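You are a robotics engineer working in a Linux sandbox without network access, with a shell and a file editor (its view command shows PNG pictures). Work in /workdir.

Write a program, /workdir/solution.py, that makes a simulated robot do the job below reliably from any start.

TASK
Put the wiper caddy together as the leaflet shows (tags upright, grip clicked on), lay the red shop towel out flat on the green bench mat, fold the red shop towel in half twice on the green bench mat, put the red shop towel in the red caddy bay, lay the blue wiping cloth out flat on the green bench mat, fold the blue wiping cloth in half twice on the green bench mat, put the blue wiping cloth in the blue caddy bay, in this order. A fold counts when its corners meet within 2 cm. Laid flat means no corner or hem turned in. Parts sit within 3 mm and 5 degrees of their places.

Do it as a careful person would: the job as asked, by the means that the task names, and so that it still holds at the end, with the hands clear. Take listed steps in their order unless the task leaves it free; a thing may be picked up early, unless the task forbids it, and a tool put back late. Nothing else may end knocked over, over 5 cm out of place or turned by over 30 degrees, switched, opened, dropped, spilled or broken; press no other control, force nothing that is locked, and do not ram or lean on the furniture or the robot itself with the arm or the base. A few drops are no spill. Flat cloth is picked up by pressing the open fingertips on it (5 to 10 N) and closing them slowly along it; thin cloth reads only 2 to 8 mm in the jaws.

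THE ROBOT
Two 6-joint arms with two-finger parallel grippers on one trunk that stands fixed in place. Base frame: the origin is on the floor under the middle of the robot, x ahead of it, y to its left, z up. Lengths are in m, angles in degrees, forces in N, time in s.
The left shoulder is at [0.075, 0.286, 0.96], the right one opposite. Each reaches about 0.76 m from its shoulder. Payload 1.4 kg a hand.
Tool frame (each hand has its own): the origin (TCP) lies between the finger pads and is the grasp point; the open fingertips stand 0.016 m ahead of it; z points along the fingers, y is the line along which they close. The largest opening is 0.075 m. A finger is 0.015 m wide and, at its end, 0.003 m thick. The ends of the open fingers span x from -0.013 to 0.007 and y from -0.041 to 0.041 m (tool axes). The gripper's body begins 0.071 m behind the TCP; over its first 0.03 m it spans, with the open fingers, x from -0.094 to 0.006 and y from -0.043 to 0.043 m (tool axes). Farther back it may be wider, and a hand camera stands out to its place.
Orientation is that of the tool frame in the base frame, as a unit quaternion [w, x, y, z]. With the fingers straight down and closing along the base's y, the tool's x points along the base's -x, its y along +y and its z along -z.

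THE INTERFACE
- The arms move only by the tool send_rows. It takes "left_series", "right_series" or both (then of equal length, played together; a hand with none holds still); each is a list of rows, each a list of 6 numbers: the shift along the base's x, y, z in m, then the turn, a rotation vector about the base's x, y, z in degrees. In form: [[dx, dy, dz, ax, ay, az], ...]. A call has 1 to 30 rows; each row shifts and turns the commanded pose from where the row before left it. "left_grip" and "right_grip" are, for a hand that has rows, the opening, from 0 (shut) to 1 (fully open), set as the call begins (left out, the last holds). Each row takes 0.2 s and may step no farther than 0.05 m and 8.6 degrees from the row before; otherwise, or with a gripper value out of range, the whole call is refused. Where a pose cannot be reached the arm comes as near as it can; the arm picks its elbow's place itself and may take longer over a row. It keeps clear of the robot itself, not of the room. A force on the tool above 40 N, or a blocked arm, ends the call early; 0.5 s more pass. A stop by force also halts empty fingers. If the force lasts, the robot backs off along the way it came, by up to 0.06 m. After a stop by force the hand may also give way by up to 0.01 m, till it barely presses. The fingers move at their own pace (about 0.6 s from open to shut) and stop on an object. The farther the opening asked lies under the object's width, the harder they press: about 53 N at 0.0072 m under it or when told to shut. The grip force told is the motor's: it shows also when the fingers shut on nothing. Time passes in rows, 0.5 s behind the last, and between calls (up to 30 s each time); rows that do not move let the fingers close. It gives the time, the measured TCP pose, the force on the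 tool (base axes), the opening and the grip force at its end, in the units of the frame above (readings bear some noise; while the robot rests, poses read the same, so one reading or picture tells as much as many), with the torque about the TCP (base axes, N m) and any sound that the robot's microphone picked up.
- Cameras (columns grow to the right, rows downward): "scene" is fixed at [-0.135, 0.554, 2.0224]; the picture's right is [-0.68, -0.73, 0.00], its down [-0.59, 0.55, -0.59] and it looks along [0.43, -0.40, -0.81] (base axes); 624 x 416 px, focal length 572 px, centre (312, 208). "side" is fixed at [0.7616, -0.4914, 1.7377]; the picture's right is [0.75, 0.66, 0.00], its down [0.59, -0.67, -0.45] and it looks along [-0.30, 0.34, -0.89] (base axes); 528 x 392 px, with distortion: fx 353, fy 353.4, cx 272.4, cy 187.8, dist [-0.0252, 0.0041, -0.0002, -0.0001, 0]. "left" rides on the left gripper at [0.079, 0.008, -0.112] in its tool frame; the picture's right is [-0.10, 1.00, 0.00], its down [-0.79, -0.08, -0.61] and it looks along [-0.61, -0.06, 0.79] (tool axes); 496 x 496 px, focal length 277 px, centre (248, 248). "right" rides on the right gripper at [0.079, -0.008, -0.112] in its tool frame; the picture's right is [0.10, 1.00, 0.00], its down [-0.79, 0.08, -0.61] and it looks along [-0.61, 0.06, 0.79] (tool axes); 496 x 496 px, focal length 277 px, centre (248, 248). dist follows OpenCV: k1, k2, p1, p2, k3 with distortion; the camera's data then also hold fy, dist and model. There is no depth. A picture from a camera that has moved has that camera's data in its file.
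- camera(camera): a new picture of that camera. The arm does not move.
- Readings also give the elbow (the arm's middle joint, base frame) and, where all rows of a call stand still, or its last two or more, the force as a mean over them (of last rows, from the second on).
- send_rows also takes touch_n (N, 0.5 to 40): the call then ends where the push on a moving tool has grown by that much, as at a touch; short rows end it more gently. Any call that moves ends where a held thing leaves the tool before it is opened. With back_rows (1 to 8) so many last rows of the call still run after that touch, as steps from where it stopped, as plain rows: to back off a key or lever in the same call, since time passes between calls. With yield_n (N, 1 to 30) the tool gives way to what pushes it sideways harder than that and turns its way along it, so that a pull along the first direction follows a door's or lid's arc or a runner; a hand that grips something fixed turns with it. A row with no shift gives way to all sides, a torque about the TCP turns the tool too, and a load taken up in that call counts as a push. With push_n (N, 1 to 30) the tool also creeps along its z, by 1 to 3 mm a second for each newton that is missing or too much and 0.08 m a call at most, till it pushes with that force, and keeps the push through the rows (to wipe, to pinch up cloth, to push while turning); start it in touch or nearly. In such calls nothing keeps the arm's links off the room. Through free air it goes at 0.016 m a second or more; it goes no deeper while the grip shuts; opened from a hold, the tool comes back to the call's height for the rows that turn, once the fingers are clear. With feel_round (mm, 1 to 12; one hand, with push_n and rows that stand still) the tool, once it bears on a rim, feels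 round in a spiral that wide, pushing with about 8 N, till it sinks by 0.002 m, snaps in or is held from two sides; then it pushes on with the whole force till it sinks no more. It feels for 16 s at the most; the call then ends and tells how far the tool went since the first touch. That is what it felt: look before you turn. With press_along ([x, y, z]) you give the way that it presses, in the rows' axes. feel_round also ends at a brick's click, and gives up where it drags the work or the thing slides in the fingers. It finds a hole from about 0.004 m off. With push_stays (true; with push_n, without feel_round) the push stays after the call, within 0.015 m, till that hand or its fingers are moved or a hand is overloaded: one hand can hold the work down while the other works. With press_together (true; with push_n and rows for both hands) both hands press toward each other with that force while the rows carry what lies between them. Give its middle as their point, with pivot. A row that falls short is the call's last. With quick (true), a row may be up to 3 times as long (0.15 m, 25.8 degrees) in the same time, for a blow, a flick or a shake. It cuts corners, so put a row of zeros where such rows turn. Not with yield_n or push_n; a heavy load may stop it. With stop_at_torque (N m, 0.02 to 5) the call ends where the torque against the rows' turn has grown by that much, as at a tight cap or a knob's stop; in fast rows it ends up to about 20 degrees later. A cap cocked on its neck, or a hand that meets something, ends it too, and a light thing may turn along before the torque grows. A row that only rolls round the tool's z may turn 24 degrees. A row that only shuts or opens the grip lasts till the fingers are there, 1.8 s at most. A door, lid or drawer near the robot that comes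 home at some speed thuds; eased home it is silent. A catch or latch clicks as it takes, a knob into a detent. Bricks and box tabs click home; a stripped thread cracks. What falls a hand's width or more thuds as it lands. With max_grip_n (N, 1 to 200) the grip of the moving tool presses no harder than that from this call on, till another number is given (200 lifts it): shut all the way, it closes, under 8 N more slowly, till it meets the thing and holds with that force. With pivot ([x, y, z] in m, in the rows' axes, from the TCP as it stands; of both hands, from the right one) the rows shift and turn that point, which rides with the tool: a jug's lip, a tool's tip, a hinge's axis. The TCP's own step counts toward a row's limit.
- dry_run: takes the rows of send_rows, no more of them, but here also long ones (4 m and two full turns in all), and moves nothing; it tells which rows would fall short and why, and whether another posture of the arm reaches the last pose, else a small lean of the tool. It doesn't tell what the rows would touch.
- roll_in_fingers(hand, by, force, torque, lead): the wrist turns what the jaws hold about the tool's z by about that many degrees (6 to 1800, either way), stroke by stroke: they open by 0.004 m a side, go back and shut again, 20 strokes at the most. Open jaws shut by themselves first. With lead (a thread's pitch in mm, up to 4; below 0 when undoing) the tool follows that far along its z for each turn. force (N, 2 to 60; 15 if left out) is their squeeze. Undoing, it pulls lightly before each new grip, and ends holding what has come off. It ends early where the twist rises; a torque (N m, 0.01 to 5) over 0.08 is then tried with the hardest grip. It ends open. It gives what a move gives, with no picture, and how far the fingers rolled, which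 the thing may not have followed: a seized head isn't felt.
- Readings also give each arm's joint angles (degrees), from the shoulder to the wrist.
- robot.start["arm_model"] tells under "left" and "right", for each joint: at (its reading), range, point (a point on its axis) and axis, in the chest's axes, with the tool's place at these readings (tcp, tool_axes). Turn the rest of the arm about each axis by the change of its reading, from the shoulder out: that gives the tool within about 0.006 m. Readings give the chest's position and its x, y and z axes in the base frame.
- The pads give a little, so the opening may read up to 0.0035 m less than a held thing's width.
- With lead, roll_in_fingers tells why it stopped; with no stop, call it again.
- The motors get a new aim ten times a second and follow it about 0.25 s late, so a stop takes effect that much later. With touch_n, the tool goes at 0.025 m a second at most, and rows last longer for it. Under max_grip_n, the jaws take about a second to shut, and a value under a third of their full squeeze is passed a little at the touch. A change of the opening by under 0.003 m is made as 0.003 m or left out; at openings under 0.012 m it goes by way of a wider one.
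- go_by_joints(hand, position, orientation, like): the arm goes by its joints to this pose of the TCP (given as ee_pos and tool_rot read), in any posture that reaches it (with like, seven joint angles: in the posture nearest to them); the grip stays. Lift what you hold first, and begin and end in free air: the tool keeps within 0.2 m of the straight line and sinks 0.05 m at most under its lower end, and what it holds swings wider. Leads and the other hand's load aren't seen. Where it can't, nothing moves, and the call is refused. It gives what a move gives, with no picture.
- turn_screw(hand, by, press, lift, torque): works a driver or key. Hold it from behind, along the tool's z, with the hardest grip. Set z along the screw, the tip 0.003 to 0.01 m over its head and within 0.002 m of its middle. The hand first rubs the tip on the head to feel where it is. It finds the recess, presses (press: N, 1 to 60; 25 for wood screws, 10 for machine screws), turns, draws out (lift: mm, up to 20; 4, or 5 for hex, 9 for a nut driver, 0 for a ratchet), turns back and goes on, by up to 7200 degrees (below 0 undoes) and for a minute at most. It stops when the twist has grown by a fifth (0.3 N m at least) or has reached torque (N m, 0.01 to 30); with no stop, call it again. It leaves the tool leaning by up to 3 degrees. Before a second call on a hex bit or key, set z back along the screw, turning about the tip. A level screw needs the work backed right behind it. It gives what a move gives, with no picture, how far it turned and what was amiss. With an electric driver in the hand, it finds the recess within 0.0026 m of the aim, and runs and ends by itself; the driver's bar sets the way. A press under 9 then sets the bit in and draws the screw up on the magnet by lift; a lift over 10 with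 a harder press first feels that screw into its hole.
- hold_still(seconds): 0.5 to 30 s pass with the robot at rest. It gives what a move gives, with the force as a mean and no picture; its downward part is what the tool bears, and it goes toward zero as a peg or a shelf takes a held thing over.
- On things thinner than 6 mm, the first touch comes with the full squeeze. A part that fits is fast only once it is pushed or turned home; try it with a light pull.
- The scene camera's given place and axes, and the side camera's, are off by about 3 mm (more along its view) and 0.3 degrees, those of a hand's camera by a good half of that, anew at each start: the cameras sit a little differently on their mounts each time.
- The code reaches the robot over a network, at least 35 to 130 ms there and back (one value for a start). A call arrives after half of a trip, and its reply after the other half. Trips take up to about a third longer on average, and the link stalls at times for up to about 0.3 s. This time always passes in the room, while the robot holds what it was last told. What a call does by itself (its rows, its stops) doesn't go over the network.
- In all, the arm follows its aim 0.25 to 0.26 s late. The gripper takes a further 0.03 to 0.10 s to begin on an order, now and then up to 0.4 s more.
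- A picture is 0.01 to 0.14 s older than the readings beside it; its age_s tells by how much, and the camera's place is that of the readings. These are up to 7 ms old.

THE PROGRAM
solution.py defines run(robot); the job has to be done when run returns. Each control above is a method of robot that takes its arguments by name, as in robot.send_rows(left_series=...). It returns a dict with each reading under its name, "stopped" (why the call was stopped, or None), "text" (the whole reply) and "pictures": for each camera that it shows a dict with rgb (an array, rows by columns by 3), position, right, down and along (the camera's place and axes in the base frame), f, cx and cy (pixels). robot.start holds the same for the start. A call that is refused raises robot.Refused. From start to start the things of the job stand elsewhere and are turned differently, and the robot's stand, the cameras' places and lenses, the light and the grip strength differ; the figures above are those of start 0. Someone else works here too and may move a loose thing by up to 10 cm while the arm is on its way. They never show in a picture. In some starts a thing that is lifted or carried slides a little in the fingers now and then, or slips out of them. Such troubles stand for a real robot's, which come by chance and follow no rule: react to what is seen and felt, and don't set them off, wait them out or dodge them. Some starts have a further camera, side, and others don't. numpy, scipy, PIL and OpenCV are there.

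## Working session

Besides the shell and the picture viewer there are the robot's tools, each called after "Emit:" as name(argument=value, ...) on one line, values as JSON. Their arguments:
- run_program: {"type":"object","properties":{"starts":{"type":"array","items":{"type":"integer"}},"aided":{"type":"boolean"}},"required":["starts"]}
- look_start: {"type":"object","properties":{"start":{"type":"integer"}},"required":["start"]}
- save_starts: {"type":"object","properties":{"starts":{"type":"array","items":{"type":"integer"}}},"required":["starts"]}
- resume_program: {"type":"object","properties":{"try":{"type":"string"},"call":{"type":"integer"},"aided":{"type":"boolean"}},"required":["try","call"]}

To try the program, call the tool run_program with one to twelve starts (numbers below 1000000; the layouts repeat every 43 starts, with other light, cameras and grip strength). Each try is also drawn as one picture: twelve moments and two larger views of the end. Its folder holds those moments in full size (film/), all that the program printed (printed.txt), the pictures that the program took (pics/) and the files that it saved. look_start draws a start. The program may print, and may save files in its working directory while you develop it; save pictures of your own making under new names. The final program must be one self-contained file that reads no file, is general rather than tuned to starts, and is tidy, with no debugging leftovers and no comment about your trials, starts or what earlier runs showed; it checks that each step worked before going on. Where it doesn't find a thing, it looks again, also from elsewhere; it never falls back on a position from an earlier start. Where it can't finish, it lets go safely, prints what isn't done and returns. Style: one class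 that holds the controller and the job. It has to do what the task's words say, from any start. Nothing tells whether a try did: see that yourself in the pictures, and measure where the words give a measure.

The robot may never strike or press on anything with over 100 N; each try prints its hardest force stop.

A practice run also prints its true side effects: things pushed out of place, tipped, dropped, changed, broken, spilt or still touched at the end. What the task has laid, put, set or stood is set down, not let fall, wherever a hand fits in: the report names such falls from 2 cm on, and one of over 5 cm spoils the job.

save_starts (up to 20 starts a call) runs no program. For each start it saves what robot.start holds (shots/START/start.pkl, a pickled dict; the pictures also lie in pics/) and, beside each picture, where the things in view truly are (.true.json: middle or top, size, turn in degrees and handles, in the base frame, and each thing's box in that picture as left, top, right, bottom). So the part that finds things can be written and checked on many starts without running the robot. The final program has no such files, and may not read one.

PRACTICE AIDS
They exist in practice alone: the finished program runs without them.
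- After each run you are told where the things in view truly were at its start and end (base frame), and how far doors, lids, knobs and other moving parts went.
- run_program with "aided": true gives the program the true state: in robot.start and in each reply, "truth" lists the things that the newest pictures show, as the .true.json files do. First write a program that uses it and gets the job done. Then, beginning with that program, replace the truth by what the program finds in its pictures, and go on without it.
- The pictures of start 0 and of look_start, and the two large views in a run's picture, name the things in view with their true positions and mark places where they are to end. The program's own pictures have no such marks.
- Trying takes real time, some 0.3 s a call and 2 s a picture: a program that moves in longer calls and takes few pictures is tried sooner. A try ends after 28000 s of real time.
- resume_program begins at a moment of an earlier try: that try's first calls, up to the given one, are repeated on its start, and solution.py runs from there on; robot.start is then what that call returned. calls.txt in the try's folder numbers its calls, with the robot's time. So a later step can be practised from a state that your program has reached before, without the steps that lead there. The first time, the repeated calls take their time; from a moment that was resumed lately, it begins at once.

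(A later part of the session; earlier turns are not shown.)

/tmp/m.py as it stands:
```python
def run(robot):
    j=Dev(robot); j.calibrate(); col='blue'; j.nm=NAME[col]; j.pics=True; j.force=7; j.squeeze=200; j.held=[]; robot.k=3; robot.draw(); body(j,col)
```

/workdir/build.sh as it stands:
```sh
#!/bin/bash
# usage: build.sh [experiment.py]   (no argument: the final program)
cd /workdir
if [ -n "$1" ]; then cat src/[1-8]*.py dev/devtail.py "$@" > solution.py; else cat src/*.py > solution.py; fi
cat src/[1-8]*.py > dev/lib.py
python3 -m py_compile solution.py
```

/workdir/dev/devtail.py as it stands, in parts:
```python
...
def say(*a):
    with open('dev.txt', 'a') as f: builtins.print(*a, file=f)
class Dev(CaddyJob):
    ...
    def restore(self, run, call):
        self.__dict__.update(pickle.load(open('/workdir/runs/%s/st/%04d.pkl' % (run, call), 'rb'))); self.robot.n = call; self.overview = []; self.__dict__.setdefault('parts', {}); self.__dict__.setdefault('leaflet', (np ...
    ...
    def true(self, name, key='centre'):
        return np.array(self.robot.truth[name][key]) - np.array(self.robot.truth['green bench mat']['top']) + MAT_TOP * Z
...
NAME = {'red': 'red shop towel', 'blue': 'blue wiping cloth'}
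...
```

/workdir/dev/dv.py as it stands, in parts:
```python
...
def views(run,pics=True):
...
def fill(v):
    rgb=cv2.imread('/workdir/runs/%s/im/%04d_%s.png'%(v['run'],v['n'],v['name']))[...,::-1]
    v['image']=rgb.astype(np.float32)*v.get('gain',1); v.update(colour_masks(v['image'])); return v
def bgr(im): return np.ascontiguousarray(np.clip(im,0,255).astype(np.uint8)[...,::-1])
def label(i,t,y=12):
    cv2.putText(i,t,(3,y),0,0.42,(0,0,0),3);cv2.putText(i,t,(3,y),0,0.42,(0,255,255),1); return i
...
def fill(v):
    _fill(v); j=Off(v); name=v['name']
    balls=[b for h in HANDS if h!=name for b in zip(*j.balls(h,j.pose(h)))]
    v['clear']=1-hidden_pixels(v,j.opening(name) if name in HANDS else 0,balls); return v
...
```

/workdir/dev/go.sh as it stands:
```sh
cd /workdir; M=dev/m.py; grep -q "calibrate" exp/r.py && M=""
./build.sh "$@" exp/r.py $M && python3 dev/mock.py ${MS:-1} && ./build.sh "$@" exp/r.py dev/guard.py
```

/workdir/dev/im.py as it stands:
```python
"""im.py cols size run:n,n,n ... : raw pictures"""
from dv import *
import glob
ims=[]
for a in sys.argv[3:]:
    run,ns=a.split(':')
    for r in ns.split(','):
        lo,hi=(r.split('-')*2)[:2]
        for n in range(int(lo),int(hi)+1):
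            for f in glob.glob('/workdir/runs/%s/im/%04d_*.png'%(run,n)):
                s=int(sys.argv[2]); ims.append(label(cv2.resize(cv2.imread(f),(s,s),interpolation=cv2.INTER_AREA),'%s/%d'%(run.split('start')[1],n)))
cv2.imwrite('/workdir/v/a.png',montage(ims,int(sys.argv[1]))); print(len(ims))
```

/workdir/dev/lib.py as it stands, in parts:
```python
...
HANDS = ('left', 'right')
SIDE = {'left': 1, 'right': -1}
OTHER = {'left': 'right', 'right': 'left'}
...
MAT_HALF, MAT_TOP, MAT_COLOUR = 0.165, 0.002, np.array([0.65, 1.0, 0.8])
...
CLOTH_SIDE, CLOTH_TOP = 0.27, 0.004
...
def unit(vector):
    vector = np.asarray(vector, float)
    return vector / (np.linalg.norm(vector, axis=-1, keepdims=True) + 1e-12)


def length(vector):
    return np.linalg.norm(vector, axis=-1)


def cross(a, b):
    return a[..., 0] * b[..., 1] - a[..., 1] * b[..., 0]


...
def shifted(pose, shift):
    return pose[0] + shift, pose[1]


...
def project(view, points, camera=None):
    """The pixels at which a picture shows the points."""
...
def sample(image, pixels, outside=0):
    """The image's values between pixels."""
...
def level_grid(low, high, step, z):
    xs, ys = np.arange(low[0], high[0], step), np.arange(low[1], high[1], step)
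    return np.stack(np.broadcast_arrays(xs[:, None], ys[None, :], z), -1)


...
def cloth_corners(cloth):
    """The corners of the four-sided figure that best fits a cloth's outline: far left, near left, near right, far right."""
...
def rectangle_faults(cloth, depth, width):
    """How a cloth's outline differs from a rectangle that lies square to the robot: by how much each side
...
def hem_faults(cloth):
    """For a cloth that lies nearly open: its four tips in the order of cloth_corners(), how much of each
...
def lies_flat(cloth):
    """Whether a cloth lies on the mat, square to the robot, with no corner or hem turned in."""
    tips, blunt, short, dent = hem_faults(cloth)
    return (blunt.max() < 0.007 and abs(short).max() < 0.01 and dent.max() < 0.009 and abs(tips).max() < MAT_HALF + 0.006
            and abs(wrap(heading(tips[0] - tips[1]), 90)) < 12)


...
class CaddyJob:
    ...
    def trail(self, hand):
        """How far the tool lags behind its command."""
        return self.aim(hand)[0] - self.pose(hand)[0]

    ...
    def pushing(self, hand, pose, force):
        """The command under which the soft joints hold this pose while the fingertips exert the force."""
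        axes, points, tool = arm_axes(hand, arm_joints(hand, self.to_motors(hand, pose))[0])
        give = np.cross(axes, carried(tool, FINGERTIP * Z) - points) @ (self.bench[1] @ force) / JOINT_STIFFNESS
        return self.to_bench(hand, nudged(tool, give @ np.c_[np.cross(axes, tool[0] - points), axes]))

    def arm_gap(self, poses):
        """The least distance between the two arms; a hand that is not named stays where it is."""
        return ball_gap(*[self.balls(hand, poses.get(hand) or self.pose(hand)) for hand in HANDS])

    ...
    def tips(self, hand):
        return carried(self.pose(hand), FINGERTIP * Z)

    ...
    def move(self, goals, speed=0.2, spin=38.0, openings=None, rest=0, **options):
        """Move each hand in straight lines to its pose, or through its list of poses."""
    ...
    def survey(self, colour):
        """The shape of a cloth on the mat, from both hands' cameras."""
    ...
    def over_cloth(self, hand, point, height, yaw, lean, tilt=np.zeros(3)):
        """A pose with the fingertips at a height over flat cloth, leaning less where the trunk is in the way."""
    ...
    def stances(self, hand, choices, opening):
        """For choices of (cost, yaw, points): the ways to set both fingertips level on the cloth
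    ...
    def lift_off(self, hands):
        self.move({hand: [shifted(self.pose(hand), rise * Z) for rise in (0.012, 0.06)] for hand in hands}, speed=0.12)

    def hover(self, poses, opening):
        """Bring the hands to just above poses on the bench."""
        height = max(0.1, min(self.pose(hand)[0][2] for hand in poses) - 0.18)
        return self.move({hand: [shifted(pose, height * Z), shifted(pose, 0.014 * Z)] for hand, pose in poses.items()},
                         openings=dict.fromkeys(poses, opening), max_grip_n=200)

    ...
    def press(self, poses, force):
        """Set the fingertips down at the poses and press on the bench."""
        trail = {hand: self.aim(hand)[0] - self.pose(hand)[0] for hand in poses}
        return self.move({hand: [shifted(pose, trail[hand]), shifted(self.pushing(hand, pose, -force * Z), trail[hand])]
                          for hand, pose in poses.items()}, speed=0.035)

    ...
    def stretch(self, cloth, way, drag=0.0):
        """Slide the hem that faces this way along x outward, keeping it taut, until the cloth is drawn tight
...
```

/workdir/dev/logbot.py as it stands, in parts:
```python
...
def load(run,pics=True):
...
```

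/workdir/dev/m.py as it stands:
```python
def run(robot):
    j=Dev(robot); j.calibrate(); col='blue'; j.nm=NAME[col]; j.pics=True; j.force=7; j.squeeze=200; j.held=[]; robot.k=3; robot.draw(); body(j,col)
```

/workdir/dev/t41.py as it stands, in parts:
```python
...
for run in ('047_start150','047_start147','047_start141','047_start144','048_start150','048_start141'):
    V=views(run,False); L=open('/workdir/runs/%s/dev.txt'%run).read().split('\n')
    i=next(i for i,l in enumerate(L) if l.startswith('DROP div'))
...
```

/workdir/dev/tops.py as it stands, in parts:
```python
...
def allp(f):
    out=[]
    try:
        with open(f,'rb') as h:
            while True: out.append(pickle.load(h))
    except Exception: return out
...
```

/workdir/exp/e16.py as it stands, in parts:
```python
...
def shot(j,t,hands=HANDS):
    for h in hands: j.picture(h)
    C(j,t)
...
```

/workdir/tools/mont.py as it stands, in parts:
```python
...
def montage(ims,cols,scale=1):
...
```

View /workdir/v/a.png

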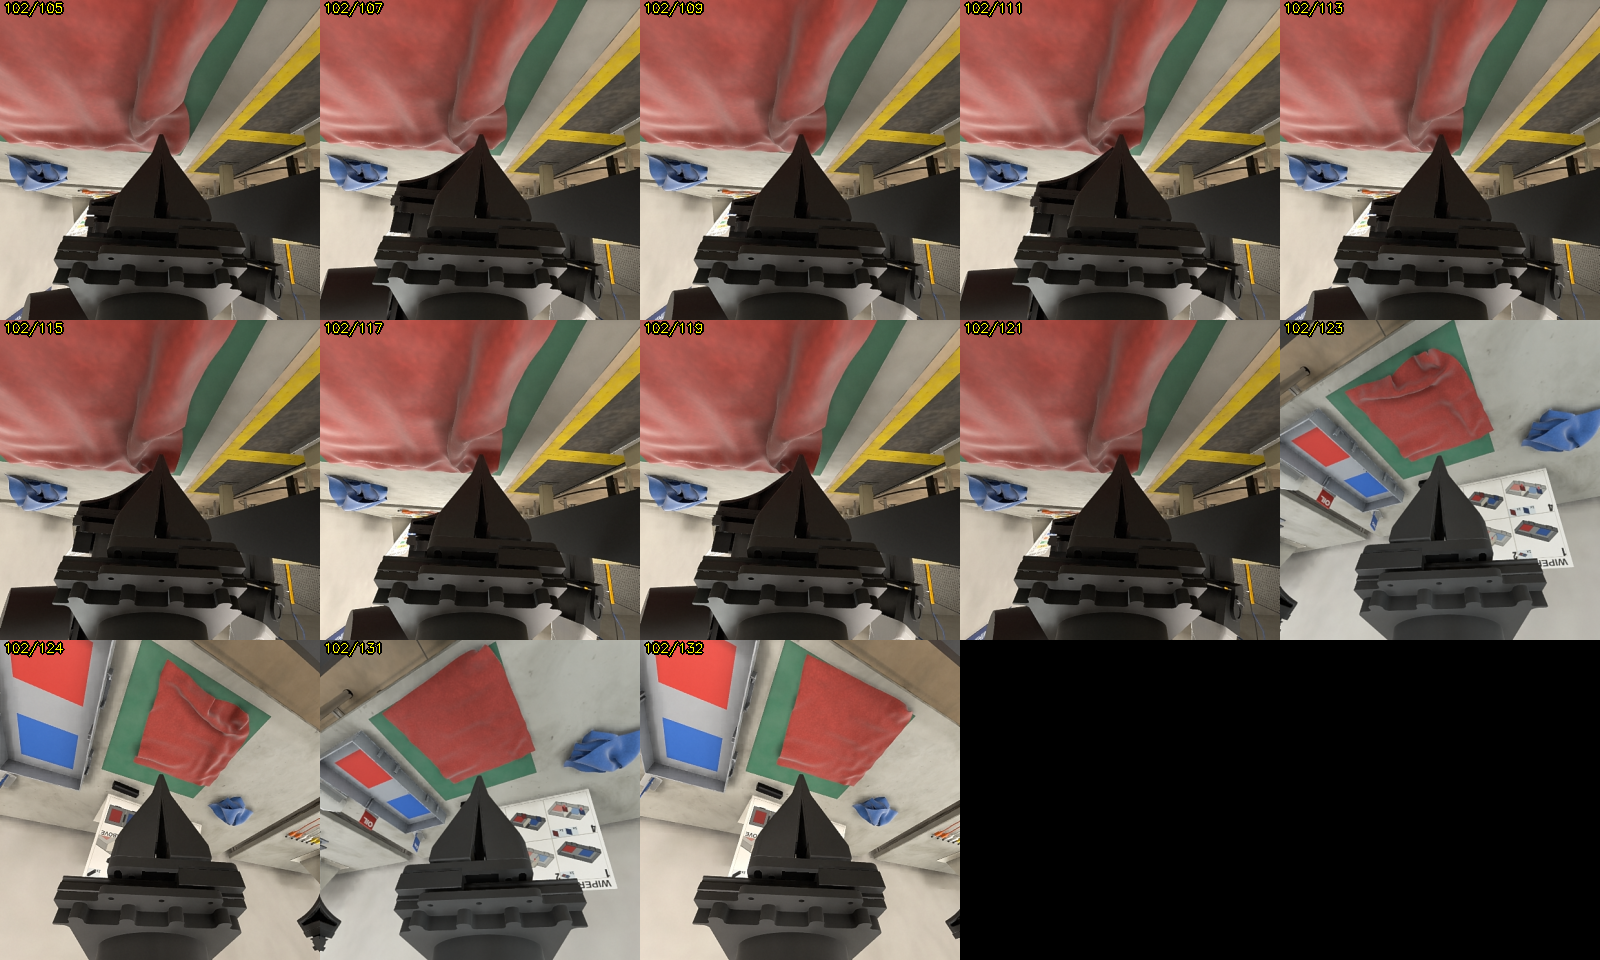

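```bash
cd /workdir; cat > exp/r.py <<'E'
def comb(j,cloth,k,first=0.028,edge=True,force=2.5):
    out=unit(cloth_corners(cloth)[k]-cloth['middle']); o=cloth['outline']
    tip=o[o@out>(o@out).max()-0.004].mean(0); hand=HANDS[k//2]; oth=OTHER[hand]; s=SIDE[hand]; w=np.sign(out[0])
    p0=tip-[first*w,0.006*s]; p1=np.array([w*(MAT_HALF+0.002),p0[1]]) if edge else p0
    pts=[p0,p1]+[p1-[w*d,0] for d in (0.015,0.03,0.045,0.06)]
    P=j.stances(hand,[(abs(yaw)/150,yaw,pts) for yaw in range(-120,121,20)],0.0)[0][1]
    j.move({oth:j.over_cloth(oth,np.array([w*0.09,tip[1]-0.15*s]),0.045,100*s if w<0 else 80*s,35)})
    j.hover({hand:P[0]},0.0); j.shot('hover',[oth]); trail=j.trail(hand); say('PINCH tip',tip,j.arm_gap({}))
    j.press({hand:P[0]},force)
    for a,b in zip(P,P[1:]):
        way=unit(b[0]-a[0])
        j.move({hand:shifted(j.pushing(hand,b,force*(0.9*way-Z)),trail+0.005*way)},speed=0.06)
        j.shot('drag',[oth]); say('PINCH at',j.tips(hand))
    j.lift_off([hand]); j.shot('off',[oth])
def body(j,col):
    cloth=j.survey(col); comb(j,cloth,1); cloth=j.survey(col); j.stretch(cloth,-1); cloth=j.survey(col)
def run(robot):
    j=Dev(robot); j.restore('046_start102',99); j.pics=True; j.nm=NAME['red']; j.back=0.012; j.w2=0.026
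    body(j,'red')
E
bash dev/go.sh
cat > dev/res.sh <<'E'
cd /workdir; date; d=$(ls -d runs/* | tail -1); echo $d; grep -E "PINCH|HANG|TOP|CRASH|STOP" $d/dev.txt | grep -v edges | cut -c1-${W:-100}; cd dev; python3 im.py ${C:-5} ${S:-300} $(basename $d):$1
E
```

```text
ok sim 68 real 14
```

Emit:
resume_program(try="046_start102", call=99, aided=true)

```text
start 102: the program ran to its end; ended at 215 s after 32 calls; force stops 0; side effects: none; picture: runs/054_start102/film.png
truly, at the start (base frame, m): divider middle [0.347, -0.5, 0.788], turned -6.0 degrees; red tag middle [0.522, -0.461, 0.781], turned -8.0 degrees; blue tag middle [0.747, -0.422, 0.781], turned -24.0 degrees; carry grip middle [0.632, -0.074, 0.753], turned -98.0 degrees; red shop towel middle [0.388, 0.307, 0.761], its own corners [[0.415, 0.32, 0.741], [0.474, 0.269, 0.751], [0.316, 0.315, 0.741], [0.346, 0.376, 0.742]], 25% lying open; red caddy bay top [0.368, -0.305, 0.744], turned -90.0 degrees; blue wiping cloth middle [0.578, 0.328, 0.762], its own corners [[0.511, 0.318, 0.741], [0.573, 0.254, 0.744], [0.602, 0.239, 0.741], [0.564, 0.438, 0.741]], 21% lying open; blue caddy bay top [0.562, -0.305, 0.744], turned -90.0 degrees; divider stand middle [0.347, -0.5, 0.753], turned -6.0 degrees; wiper caddy middle [0.465, -0.301, 0.765], turned -90.0 degrees; first tag stand middle [0.522, -0.461, 0.753], turned -8.0 degrees
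truly, at the end (base frame, m): divider middle [0.347, -0.5, 0.788], turned -6.0 degrees; red tag middle [0.522, -0.461, 0.781], turned -8.0 degrees; blue tag middle [0.747, -0.422, 0.781], turned -24.0 degrees; carry grip middle [0.632, -0.074, 0.753], turned -98.0 degrees; red shop towel middle [0.381, 0.033, 0.745], its own corners [[0.258, 0.139, 0.741], [0.484, 0.189, 0.741], [0.532, -0.082, 0.743], [0.268, -0.117, 0.743]], 92% lying open; green bench mat top [0.425, 0.0, 0.742], turned -90.0 degrees; red caddy bay top [0.368, -0.305, 0.744], turned -90.0 degrees; blue wiping cloth middle [0.578, 0.328, 0.762], its own corners [[0.511, 0.318, 0.741], [0.573, 0.254, 0.744], [0.602, 0.239, 0.741], [0.564, 0.438, 0.741]], 21% lying open; blue caddy bay top [0.562, -0.305, 0.744], turned -90.0 degrees; wiper caddy middle [0.465, -0.301, 0.765], turned -90.0 degrees
```

```bash
bash /workdir/dev/res.sh 103-190
```

```text
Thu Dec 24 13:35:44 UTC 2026
runs/054_start102
TOP 102 red 0.0641 0.85 [[3, 12, -1, 1], [31, 31, 21, 12], [13, 13, 5, 10]] t=178
HANG top [[-140, 118, 3], [91, 179, 1], [98, -89, 3], [-154, -112, 3]] [230. 239. 253. 268. 315. 380
HANG hover [[-140, 118, 3], [91, 179, 1], [98, -89, 3], [-154, -112, 3]] [230. 239. 253. 268. 315. 3
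PINCH tip [-0.147   0.1292] 0.018999623718054526
HANG drag [[-169, 122, 1], [58, 189, 1], [107, -82, 3], [-154, -112, 3]] [234. 237. 263. 275. 343. 3
PINCH at [-0.1574  0.1171  0.0059]
HANG drag [[-169, 122, 1], [59, 189, 1], [107, -82, 3], [-154, -112, 3]] [234. 238. 263. 275. 343. 3
PINCH at [-0.152   0.1189  0.0054]
HANG drag [[-169, 122, 1], [59, 189, 1], [107, -82, 3], [-154, -112, 3]] [234. 238. 263. 275. 343. 3
PINCH at [-0.1508  0.12    0.0056]
HANG drag [[-168, 122, 1], [59, 189, 1], [107, -82, 3], [-154, -112, 3]] [234. 237. 263. 275. 342. 3
PINCH at [-0.1454  0.1212  0.0055]
HANG drag [[-166, 122, 1], [59, 189, 1], [107, -82, 3], [-154, -112, 3]] [234. 235. 263. 275. 341. 3
PINCH at [-0.1287  0.1231  0.0051]
HANG off [[-166, 125, 1], [59, 189, 1], [107, -82, 3], [-154, -112, 3]] [234. 237. 263. 275. 343. 36
TOP 123 red 0.0639 0.85 [[-1, 5, 0, 0], [37, 33, 13, 2], [12, 24, 5, 10]] t=202
HANG top [[-166, 125, 1], [59, 189, 1], [107, -82, 3], [-154, -112, 3]] [234. 237. 263. 275. 343. 36
TOP 131 red 0.0690 0.92 [[-1, 1, 0, 0], [35, 7, 11, 3], [4, 10, 4, 9]] t=214
HANG top [[-167, 139, 1], [59, 189, 1], [107, -82, 3], [-157, -117, 3]] [231. 256. 266. 275. 352. 37
12
```

View /workdir/v/a.png

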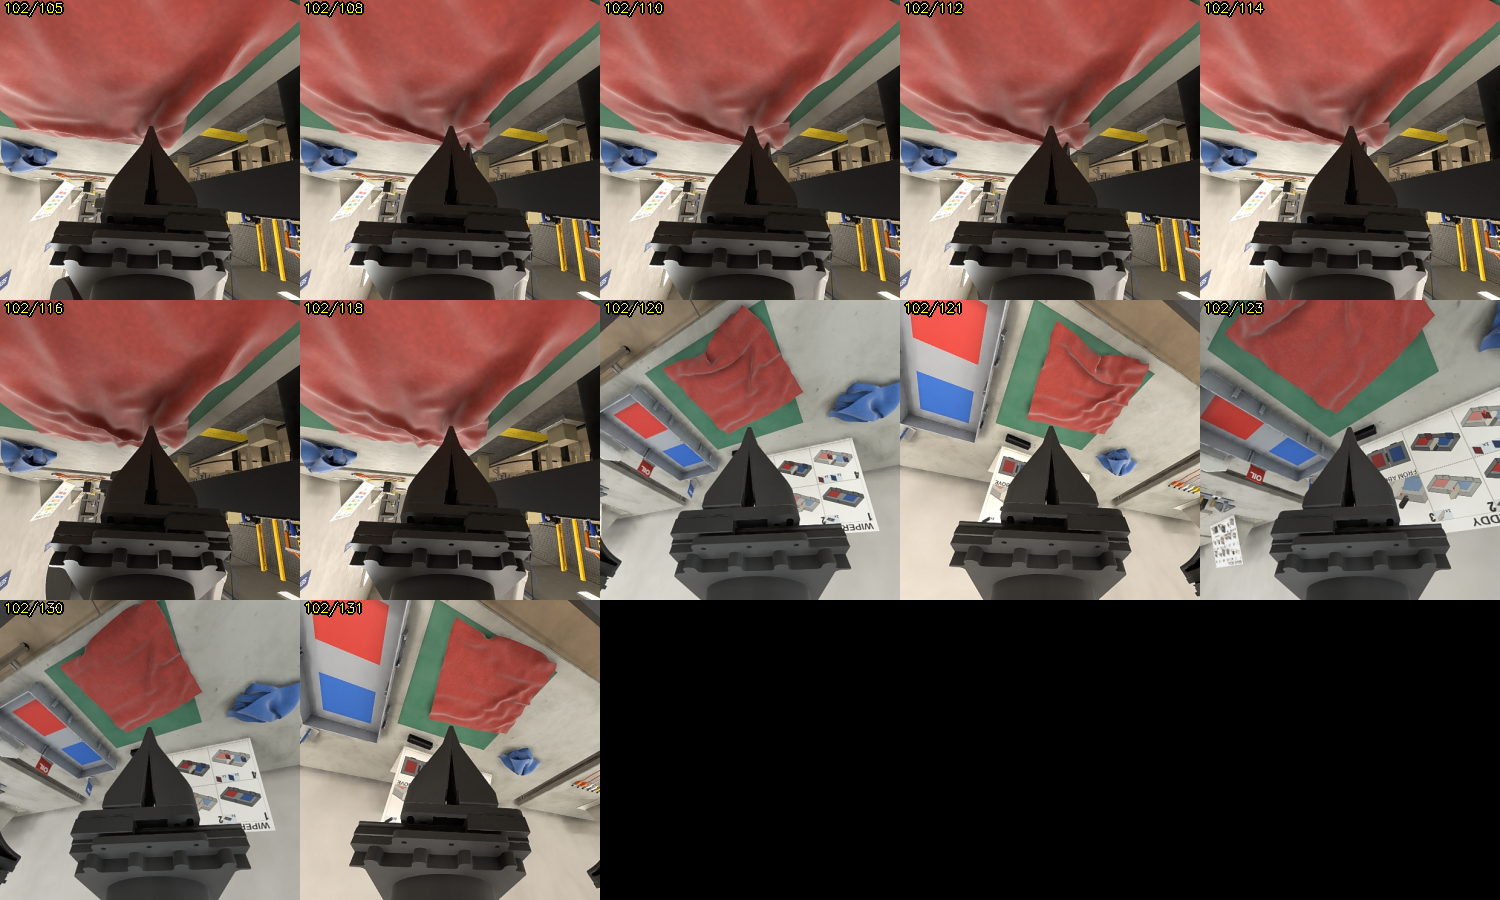

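```bash
cd /workdir/dev; cat > t45.py <<'E'
from tops import *
import glob
R=[]
for d in sorted(sum([glob.glob('/workdir/runs/%s_start*'%r) for r in sys.argv[1:]],[])):
    run=d.split('/')[-1]
    try: C=dict(allp(d+'/cloths.pkl'))
    except Exception: continue
    V=views(run,False)
    for n,c in C.items():
        if c['area']<0.055 or NAME[c['colour']] not in V[n]['truth']: continue
        tips,bl,sh,de=hem_faults(c); K=cloth_corners(c); T=true(V[n],NAME[c['colour']],'own_corners'); ins=[];zs=[];ms=[]
        for k in range(4):
            dg=unit(K[k]-K.mean(0)); t=T[length(T[:,:2]-K[k]).argmin()]; ins.append((c['outline']@dg).max()-t[:2]@dg); zs.append(t[2]); ms.append(K[k]@dg-(c['outline']@dg).max())
        R.append(dict(run=run,n=n,area=c['area'],bl=bl*1e3,sh=sh*1e3,de=de*1e3,ins=np.array(ins)*1e3,z=np.array(zs)*1e3,ms=np.array(ms)*1e3,flat=lies_flat(c),op=V[n]['truth'][NAME[c['colour']]]['lies_open'],far=abs(tips).max()))
pickle.dump(R,open('/tmp/R.pkl','wb'))
B=np.array([r['bl'] for r in R]).ravel(); I=np.array([r['ins'] for r in R]).ravel(); Zs=np.array([r['z'] for r in R]).ravel()
e=[-9,1,2,3,4,5,6,7,8,10,14,20,99]; print('blunt',e)
for nm,m in (('flat',(I<1.5)&(Zs<9)),('up',(I<1.5)&(Zs>=9)),('strut',(I>=1.5)&(I<5)&(Zs<9)),('under',(I>=5)&(Zs<9)),('over',(I>=1.5)&(Zs>=9))): print(nm,np.histogram(B[m],e)[0])
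print('accepted but tucked'); 
for r in R:
    if r['flat'] and r['ins'].max()>1.5: print(r['run'],r['n'],r['bl'].round(),r['sh'].round(),r['de'].round(),r['ins'].round(),r['z'].round(),r['op'])
G=[r for r in R if r['ins'].max()<1.5 and r['op']>=0.95]; N=[r for r in R if r['ins'].max()>=2.5]
print(len(G),len(N))
for b in (4,5,6,7):
  for s in (10,13,16):
    print(b,s,[(sum(r['bl'].max()<b and abs(r['sh']).max()<s and r['de'].max()<dd for r in G),sum(r['bl'].max()<b and abs(r['sh']).max()<s and r['de'].max()<dd for r in N)) for dd in (9,12)])
E
python3 t45.py 046 050 | sed 's/np.int64//g'
```

```text
blunt [-9, 1, 2, 3, 4, 5, 6, 7, 8, 10, 14, 20, 99]
flat [663 153  83  41  19  11  10  11  12   1   5   1]
up [132  45  40  30  17  13   6   2   4   6   0   0]
strut [12  3  4  3  3  2  1  5  7  0  1  0]
under [46 26 12  7  4  8  6 10 26 39 14  2]
over [28  7  8  9  3  3  5  3  5  7  4  4]
accepted but tucked
046_start86 291 [-0. -0.  3. -1.] [-6.  0.  6.  3.] [5. 4. 4. 2.] [ 0. -4. -5.  2.] [14.  3. 13. 14.] 0.99
050_start199 292 [ 3. -2.  4.  1.] [-3.  6.  5.  1.] [5. 5. 6. 3.] [ 4. -3. -4. -4.] [15.  6. 13.  3.] 0.98
050_start200 639 [-2.  3.  0.  2.] [5. 3. 3. 5.] [5. 8. 3. 7.] [-0.  3. -3. -4.] [10. 14.  3.  3.] 0.96
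050_start203 278 [ 0. -0. -0.  1.] [-2. -3.  1. -1.] [4. 2. 2. 4.] [ 4. -3. -3. -5.] [15.  3.  3.  3.] 1.0
75 241
4 10 [((26), (2)), ((26), (3))]
4 13 [((37), (5)), ((38), (7))]
4 16 [((40), (10)), ((42), (13))]
5 10 [((28), (3)), ((28), (4))]
5 13 [((41), (6)), ((43), (8))]
5 16 [((44), (12)), ((47), (15))]
6 10 [((33), (3)), ((34), (5))]
6 13 [((47), (7)), ((50), (11))]
6 16 [((50), (13)), ((54), (18))]
7 10 [((36), (3)), ((37), (5))]
7 13 [((51), (8)), ((54), (13))]
7 16 [((54), (14)), ((58), (21))]
```

```bash
cd /workdir/dev; cat > t46.py <<'E'
from tops import *
R=pickle.load(open('/tmp/R.pkl','rb')); rng=np.random.default_rng(1); ims=[]; cache={}
def crops(r,k):
    if r['run'] not in cache: cache[r['run']]=views(r['run'],False),dict(allp('/workdir/runs/%s/cloths.pkl'%r['run']))
    V,C=cache[r['run']]; c=C[r['n']]; K=cloth_corners(c)[k]; m=K+0.025*unit(c['middle']-K); o=[]
    for n in c['ns'][:2]:
        v=fill(V[n]); g=level_grid(m-0.04,m+0.0399,0.0008,CLOTH_TOP)[::-1,::-1]; o.append(bgr(sample(v['image'],project(v,g))*1.3))
    return label(np.hstack(o),'%d/z%d'%(r['ins'][k],r['z'][k]))
for test in (lambda r,k:r['ins'][k]>=5 and r['z'][k]<9 and r['bl'][k]<4, lambda r,k:r['ins'][k]<1.5 and r['z'][k]>=10, lambda r,k:r['ins'][k]>=2.5 and r['z'][k]>=13):
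    L=[(r,k) for r in R for k in range(4) if test(r,k) and r['area']>0.066]
    ims+=[crops(*L[i]) for i in rng.choice(len(L),14,replace=False)]
cv2.imwrite('/workdir/v/a.png',montage(ims,7))
E
python3 t46.py
```

```text
(no output)
```

View /workdir/v/a.png

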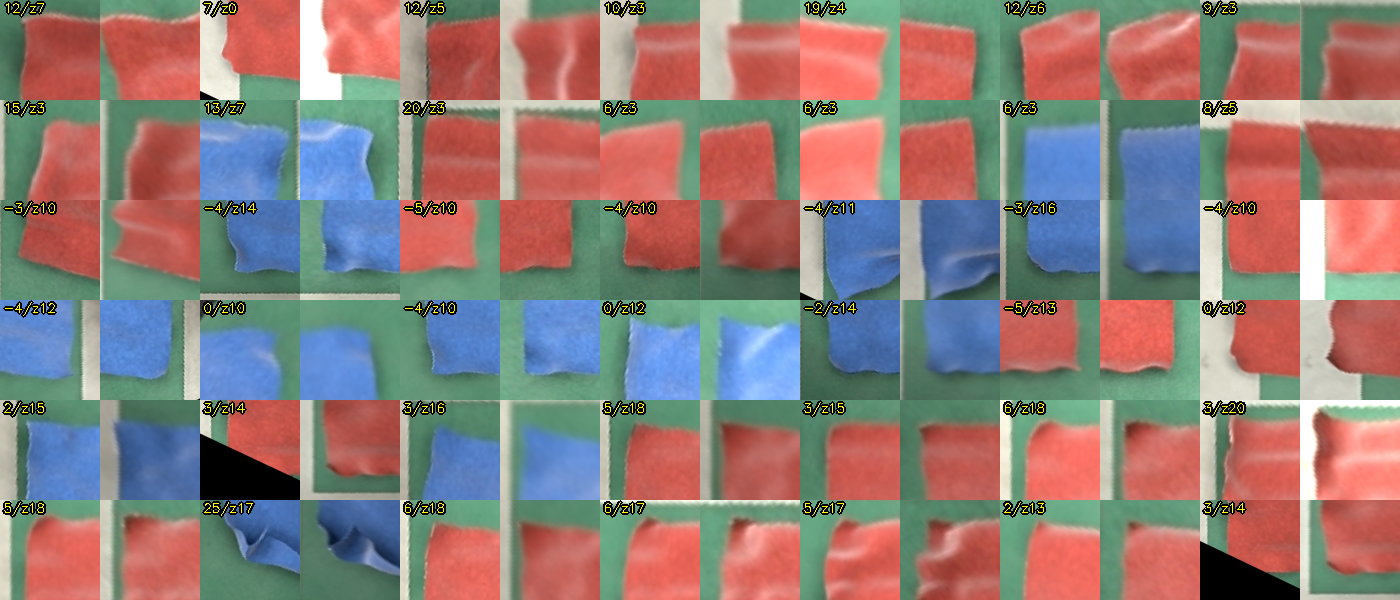

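```bash
cd /workdir/dev; cat > t47.py <<'E'
from tops import *
R=pickle.load(open('/tmp/R.pkl','rb')); cache={}; out=[]
for r in R:
    if r['bl'].max()<9 and abs(r['sh']).max()<17 and r['de'].max()<12:
        if r['run'] not in cache: cache={r['run']:(views(r['run'],False),dict(allp('/workdir/runs/%s/cloths.pkl'%r['run'])))}
        V,C=cache[r['run']]; c=C[r['n']]; sides,missing,dent=rectangle_faults(c,0.27,0.27); k=r['ins'].argmax()
        o=c['outline']; K=cloth_corners(c); u=unit(K[0]+K[3]-K[1]-K[2]); 
        ext=[np.ptp(o[abs(cross(o-K[a],unit(K[b]-K[a])))<0.035]@u)-0.27 for a,b in((0,1),(2,3))]
        out.append((r['ins'].max() if r['z'][k]<9 else -9,'%s/%d %s ins %d z %d %s| sh %s | lines %s miss %s ext %s A %d'%(r['run'][-3:],r['n'],'*' if r['flat'] else ' ',r['ins'][k],r['z'][k],['FL','NL','NR','FR'][k],r['sh'].round().astype(int).tolist(),(sides*1e3).round().astype(int).tolist(),(missing*1e3).round().astype(int).tolist(),(np.array(ext)*1e3).round().astype(int).tolist(),r['area']*1e4),sides,missing,np.array(ext),r))
for o in sorted(out,key=lambda o:o[0]):
    if o[0]>-1: print(o[1])
G=[o for o in out if o[5]['ins'].max()<1.5 and o[0]<=-1]; print(len(G))
for nm,f in (('sh',lambda o:o[5]['sh'].max()),('lines',lambda o:-o[2].min()*1e3),('ext',lambda o:-o[4].min()*1e3),('missfar',lambda o:o[3][::3].max()*1e3),('missnear',lambda o:o[3][1:3].max()*1e3),('blfar',lambda o:o[5]['bl'][::3].max()),('area',lambda o:-o[5]['area']*1e4)): print(nm,np.percentile([f(o) for o in G],[25,50,65,75,85,95]).round(1))
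E
python3 t47.py
```

```text
105/280   ins 0 z 4 FL| sh [10, -3, 6, 2] | lines [-10, 8, -5, 3] miss [1, 3, 3, 3] ext [-6, -3] A 730
202/596   ins 0 z 7 FL| sh [1, 5, 8, 6] | lines [-5, -1, 3, 4] miss [3, 5, 11, 3] ext [2, 1] A 737
198/276 * ins 0 z 7 FL| sh [1, 0, 5, 8] | lines [-1, 6, -5, -1] miss [2, 4, 3, 3] ext [5, -1] A 736
t87/155 * ins 0 z 6 FL| sh [4, -3, 0, -2] | lines [-6, 6, 6, 5] miss [1, 2, 3, 4] ext [1, 7] A 754
111/351 * ins 0 z 8 FL| sh [1, 4, -1, -1] | lines [1, 2, 6, 7] miss [2, 8, 4, 2] ext [4, 6] A 758
111/361 * ins 0 z 7 FR| sh [4, -2, -2, -2] | lines [2, 7, 6, 4] miss [0, 10, 2, 1] ext [6, 7] A 763
202/504 * ins 0 z 3 NR| sh [2, -2, 4, -1] | lines [3, 6, 3, 5] miss [3, 2, 7, 3] ext [4, 5] A 760
t89/327 * ins 0 z 3 FR| sh [2, -3, 5, 3] | lines [5, 8, 0, 2] miss [4, 4, 1, 6] ext [5, 3] A 755
200/579 * ins 0 z 3 FL| sh [8, -3, 9, 5] | lines [-9, 7, -8, 5] miss [6, 2, 1, 2] ext [0, -4] A 729
200/391   ins 0 z 3 FL| sh [13, -1, -3, 5] | lines [-16, 4, -4, 7] miss [6, 1, 1, 2] ext [-6, 5] A 725
102/304 * ins 0 z 3 NL| sh [6, 3, 1, 2] | lines [0, 0, 1, 6] miss [1, 9, 2, 3] ext [3, 3] A 745
226/371   ins 1 z 3 FL| sh [13, -2, 13, 5] | lines [-1, 3, -7, 1] miss [9, 7, 3, 1] ext [-2, -5] A 730
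203/494   ins 1 z 3 FR| sh [13, -3, 8, 11] | lines [-6, 6, -5, 0] miss [10, 2, 6, 1] ext [-8, -4] A 727
198/540   ins 2 z 3 NL| sh [11, 0, 3, 1] | lines [0, 3, 5, 6] miss [2, 12, 1, 9] ext [3, 5] A 755
200/522   ins 4 z 3 FL| sh [5, -2, 2, 0] | lines [0, 6, -4, 5] miss [9, 1, 2, 1] ext [6, 3] A 747
203/555   ins 4 z 3 FR| sh [9, -3, 11, 7] | lines [-9, 6, -7, 6] miss [4, 1, 3, 8] ext [-6, -8] A 728
200/491   ins 5 z 3 FL| sh [4, -3, 1, 0] | lines [6, 6, 0, 5] miss [10, 2, 2, 0] ext [7, 4] A 761
200/483   ins 5 z 3 FL| sh [5, -1, 1, 0] | lines [6, 5, 2, 7] miss [10, 1, 5, 1] ext [8, 5] A 761
203/532   ins 5 z 3 FR| sh [6, -2, 10, 9] | lines [-4, 6, -7, 3] miss [9, 1, 4, 2] ext [-2, -5] A 732
105/245   ins 5 z 3 FL| sh [14, -2, 9, 4] | lines [-13, 4, -7, 7] miss [1, 3, 5, 7] ext [-11, -2] A 725
196/616   ins 6 z 3 FR| sh [2, 4, 11, 6] | lines [-1, 6, 2, 2] miss [3, 6, 6, 8] ext [3, 5] A 745
200/419   ins 6 z 3 FL| sh [11, 4, 3, 3] | lines [1, 3, -2, 3] miss [9, 5, 7, 1] ext [3, 1] A 741
203/602   ins 6 z 3 FR| sh [5, -1, 11, 17] | lines [-3, 4, -9, -4] miss [9, 6, 3, 1] ext [-1, -6] A 719
200/427   ins 6 z 3 FL| sh [6, 4, 3, 5] | lines [4, 4, -4, 4] miss [8, 5, 6, 1] ext [8, 2] A 745
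203/594   ins 6 z 3 FR| sh [16, -2, 11, 13] | lines [-14, 4, -5, -6] miss [4, 7, 3, 2] ext [-11, -6] A 707
105/255   ins 6 z 3 FL| sh [14, -2, 10, 3] | lines [-9, 6, -11, 6] miss [5, 3, 2, 6] ext [-8, -6] A 726
202/479   ins 7 z 3 NR| sh [7, 9, 2, 4] | lines [-11, 7, 7, 4] miss [5, 2, 12, 5] ext [-3, 7] A 744
104/325   ins 7 z 0 NL| sh [9, 12, 1, 1] | lines [-4, 0, 2, 5] miss [6, 7, 5, 2] ext [-1, 4] A 739
197/530   ins 7 z 3 FL| sh [8, 1, 6, 13] | lines [-4, 1, 2, -1] miss [9, 2, 6, 4] ext [-1, 1] A 733
196/508   ins 8 z 3 FR| sh [2, 3, 6, 13] | lines [0, 4, -7, 1] miss [4, 2, 4, 9] ext [2, 0] A 733
201/541   ins 9 z 3 FL| sh [12, 3, 10, 2] | lines [5, -1, -3, 3] miss [9, 7, 6, 2] ext [1, -2] A 738
196/585   ins 10 z 3 FR| sh [5, 3, 9, -3] | lines [0, 6, 4, 4] miss [3, 5, 5, 9] ext [3, 4] A 753
t87/279   ins 10 z 3 FL| sh [8, 0, 0, -3] | lines [6, -1, 4, 7] miss [9, 3, 6, 2] ext [7, 7] A 757
201/434   ins 10 z 5 FL| sh [13, 7, 8, 11] | lines [-10, -5, -6, -1] miss [4, 3, 6, 3] ext [-4, -1] A 707
226/363   ins 10 z 3 FL| sh [-4, -1, 16, 16] | lines [3, 10, -10, -6] miss [8, 6, 3, 4] ext [5, -9] A 730
201/442   ins 12 z 4 FL| sh [11, 7, 9, 11] | lines [-8, -4, -7, -1] miss [4, 3, 5, 3] ext [-2, -1] A 709
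48
sh [ 5.4  8.5 10.  11.3 12.1 13.1]
lines [0.9 3.  5.  6.2 7.7 9.7]
ext [-2.8 -0.3  1.5  2.5  4.   5.9]
missfar [3.1 4.7 5.8 6.5 7.6 8.8]
missnear [ 3.4  5.3  7.   8.   8.8 10.5]
blfar [0.7 1.5 2.  3.1 3.7 6.4]
area [-751.7 -748.4 -744.3 -738.7 -732.  -730. ]
```

```bash
cd /workdir/dev; cat > t48.py <<'E'
from tops import *
R=pickle.load(open('/tmp/R.pkl','rb')); A={}
for r in R:
    if r['run'][:3]!='050': continue
    if r['run'] not in A:
        A[r['run']]=a={}; last=''; V=views(r['run'],False); C=dict(allp('/workdir/runs/%s/cloths.pkl'%r['run']))
        for l in open('/workdir/runs/%s/dev.txt'%r['run']):
            if l.startswith('ACT'): last=''.join(l.split()[1:3]).replace('lay','L')
            if l.startswith('TOP'): a[int(l.split()[1])]=last
    if r['ins'].max()<1.5 and A[r['run']][r['n']][0]=='S':
        c=C[r['n']]; K=cloth_corners(c); T=true(V[r['n']],NAME[c['colour']],'own_corners'); T=T[[length(T[:,:2]-k).argmin() for k in K]]
        f=lambda x:' '.join('%d'%round(v) for v in x)
        print(r['run'][-3:],r['n'],A[r['run']][r['n']],'*' if r['flat'] else '','b',f(r['bl']),'| s',f(r['sh']),'| true',f(270-1000*length(T[:,:2]-np.roll(T,-1,0)[:,:2])),'| d',f(r['de']),'| %d'%(r['far']*1000),r['op'])
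E
python3 t48.py
```

```text
196 269 S-1  b 3 2 2 1 | s 10 0 0 7 | true -1 -5 -4 1 | d 7 4 4 4 | 146 1.0
196 279 S0  b 4 3 2 1 | s 13 3 1 9 | true -3 -4 -5 4 | d 8 5 4 4 | 142 0.99
196 289 S0  b 1 3 2 1 | s 10 1 3 9 | true -3 -4 -5 2 | d 5 7 3 3 | 144 0.99
196 315 S1 * b -1 1 2 0 | s -1 4 6 0 | true -6 -1 0 -5 | d 4 7 3 2 | 153 1.0
197 262 S1  b 0 3 1 0 | s 29 6 8 -2 | true 21 6 3 -5 | d 6 9 5 5 | 158 0.94
197 295 S-1  b 0 5 0 4 | s 39 3 11 15 | true 35 1 2 11 | d 4 12 11 5 | 151 0.91
197 305 S0  b -3 1 1 4 | s 22 4 11 14 | true 17 1 2 10 | d 3 6 12 6 | 152 0.92
197 315 S0  b 3 1 0 1 | s 2 5 15 14 | true -4 1 7 10 | d 7 3 7 8 | 148 0.96
197 337 S1  b 0 6 2 0 | s 13 17 10 -2 | true 2 21 4 -8 | d 12 8 5 3 | 158 0.96
197 346 S-1 * b 0 3 1 1 | s 6 4 9 -1 | true -2 4 1 -7 | d 7 6 3 4 | 141 1.0
197 552 S1 * b 2 1 1 2 | s 5 7 1 -1 | true -1 6 -6 -8 | d 8 8 4 4 | 157 0.99
197 632 S0  b 19 3 1 3 | s 44 14 31 36 | true 52 12 22 23 | d 22 14 9 17 | 165 0.8
197 655 S1 * b 0 2 2 0 | s 6 7 5 -1 | true 2 5 -2 -6 | d 5 7 8 2 | 155 0.99
198 266 S-1  b 3 0 0 2 | s 48 -2 1 3 | true 44 -5 -6 -4 | d 4 11 6 6 | 147 0.94
198 276 S0 * b 1 1 0 2 | s 1 0 5 8 | true -1 -4 -1 1 | d 4 3 5 4 | 153 0.97
198 522 S1  b 2 4 -1 4 | s 5 11 1 4 | true 3 6 -1 -1 | d 9 6 6 5 | 144 0.99
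198 565 S-1 * b 2 0 -1 4 | s -1 -3 1 8 | true -3 -7 0 2 | d 5 2 6 5 | 139 1.0
199 271 S0  b -1 2 1 0 | s 23 3 7 15 | true 23 -1 5 11 | d 4 6 6 10 | 153 0.92
199 460 S1 * b 1 0 0 3 | s -2 1 4 -1 | true -7 -1 -3 -6 | d 6 5 2 7 | 148 0.98
200 391 S-1  b 5 -1 -2 -1 | s 13 -1 -3 5 | true 11 -5 -3 3 | d 8 3 4 6 | 158 0.94
200 399 S0  b 7 0 -1 0 | s -3 0 -2 14 | true -1 -5 -2 6 | d 11 2 4 14 | 158 0.95
200 514 S-1  b 7 -1 0 0 | s 2 -2 -4 9 | true 4 -6 -3 1 | d 9 4 4 6 | 155 0.99
200 579 S-1 * b 6 -1 0 2 | s 8 -3 9 5 | true 7 -8 4 0 | d 7 2 3 7 | 149 0.96
202 293 S-1  b 3 0 0 -1 | s -2 -2 4 15 | true -5 -5 -1 7 | d 7 3 7 7 | 158 0.98
202 303 S1 * b 0 0 -1 1 | s -3 -1 6 1 | true -5 -5 1 -5 | d 3 3 4 5 | 157 1.0
202 442 S1  b 2 1 1 -2 | s 8 7 12 0 | true 1 6 6 -6 | d 7 4 4 7 | 161 0.96
202 449 S0  b 1 0 -1 -1 | s 11 8 -2 4 | true 2 6 -6 1 | d 5 6 4 6 | 148 0.97
202 504 S1 * b 1 1 3 1 | s 2 -2 4 -1 | true -2 -2 -1 -7 | d 3 6 5 4 | 161 1.0
202 596 S1  b -2 0 6 -1 | s 1 5 8 6 | true -1 3 8 1 | d 6 11 5 10 | 140 0.96
202 604 S-1 * b 0 0 6 0 | s 4 0 7 5 | true 1 -3 4 1 | d 5 7 6 8 | 138 0.96
203 486 S-1  b 4 -1 0 -1 | s 12 -2 18 11 | true 4 -7 14 7 | d 9 6 5 7 | 147 0.95
203 494 S0  b 5 -1 0 0 | s 13 -3 8 11 | true 5 -8 12 7 | d 9 6 3 4 | 150 0.95
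219 258 S1  b 0 0 -2 1 | s 0 10 6 -1 | true -5 1 6 -6 | d 5 7 8 4 | 143 0.99
219 266 S-1 * b 1 -1 4 2 | s 6 5 8 2 | true 0 -1 -2 -5 | d 3 3 8 4 | 143 0.98
219 457 S1  b -3 5 0 3 | s 69 18 3 10 | true 68 13 -3 4 | d 5 12 9 6 | 149 0.85
219 465 S-1  b -2 2 1 2 | s 27 13 0 7 | true 24 10 -6 1 | d 10 16 9 4 | 162 0.9
219 473 S0  b -2 1 1 3 | s 3 12 5 7 | true 2 9 -1 4 | d 7 6 7 5 | 157 0.96
219 502 S0  b 4 0 0 5 | s 48 3 8 16 | true 49 -3 1 11 | d 8 3 10 27 | 139 0.86
219 523 S1 * b 2 0 -1 1 | s 1 0 1 0 | true -5 -5 -3 -5 | d 5 2 4 4 | 140 0.98
223 306 S1  b 0 1 1 3 | s 32 24 13 -1 | true 28 18 6 -7 | d 3 26 9 7 | 151 0.87
223 320 S0  b 0 2 3 1 | s 31 34 14 5 | true 43 22 7 0 | d 5 38 15 6 | 158 0.85
223 340 S-1  b 1 0 -1 2 | s 49 -4 10 8 | true 44 -9 3 -1 | d 3 2 6 9 | 145 0.89
223 347 S1  b 1 -1 0 0 | s 22 -3 15 3 | true 19 -7 8 1 | d 4 2 4 6 | 157 0.91
223 355 S0  b 1 0 -1 1 | s 22 -1 14 6 | true 21 -7 8 1 | d 4 2 6 6 | 155 0.91
223 377 S1  b -1 0 0 0 | s -4 1 12 -3 | true -5 -4 7 -8 | d 4 3 2 3 | 161 0.98
223 384 S-1  b 0 1 -2 1 | s -4 1 22 -3 | true -5 -4 15 -9 | d 5 8 2 5 | 152 0.97
223 404 S-1  b 0 -1 -1 3 | s -3 -4 12 3 | true -5 -7 10 -4 | d 3 4 3 8 | 146 0.98
223 411 S0 * b 1 -1 0 2 | s -4 -3 1 4 | true -5 -6 -5 -3 | d 4 4 3 5 | 151 0.98
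226 371 S1  b 5 1 0 2 | s 13 -2 13 5 | true 10 -6 9 -1 | d 7 7 4 8 | 156 0.97
226 392 S1 * b 4 0 0 0 | s 2 4 0 4 | true -3 0 -3 -5 | d 7 3 2 4 | 165 0.99
226 481 S-1  b 9 -1 -1 0 | s 3 0 -5 10 | true 2 -3 0 4 | d 8 3 4 10 | 160 0.98
226 489 S1  b 7 -1 -1 1 | s 3 0 18 3 | true 0 -3 13 -3 | d 7 2 3 9 | 140 0.96
226 496 S0  b 7 0 0 0 | s 4 1 -7 2 | true 0 -3 -4 -1 | d 6 2 3 7 | 160 0.98
226 516 S1 * b 6 0 0 1 | s 4 3 -2 0 | true -1 -1 -3 -4 | d 5 3 3 7 | 169 0.98
```

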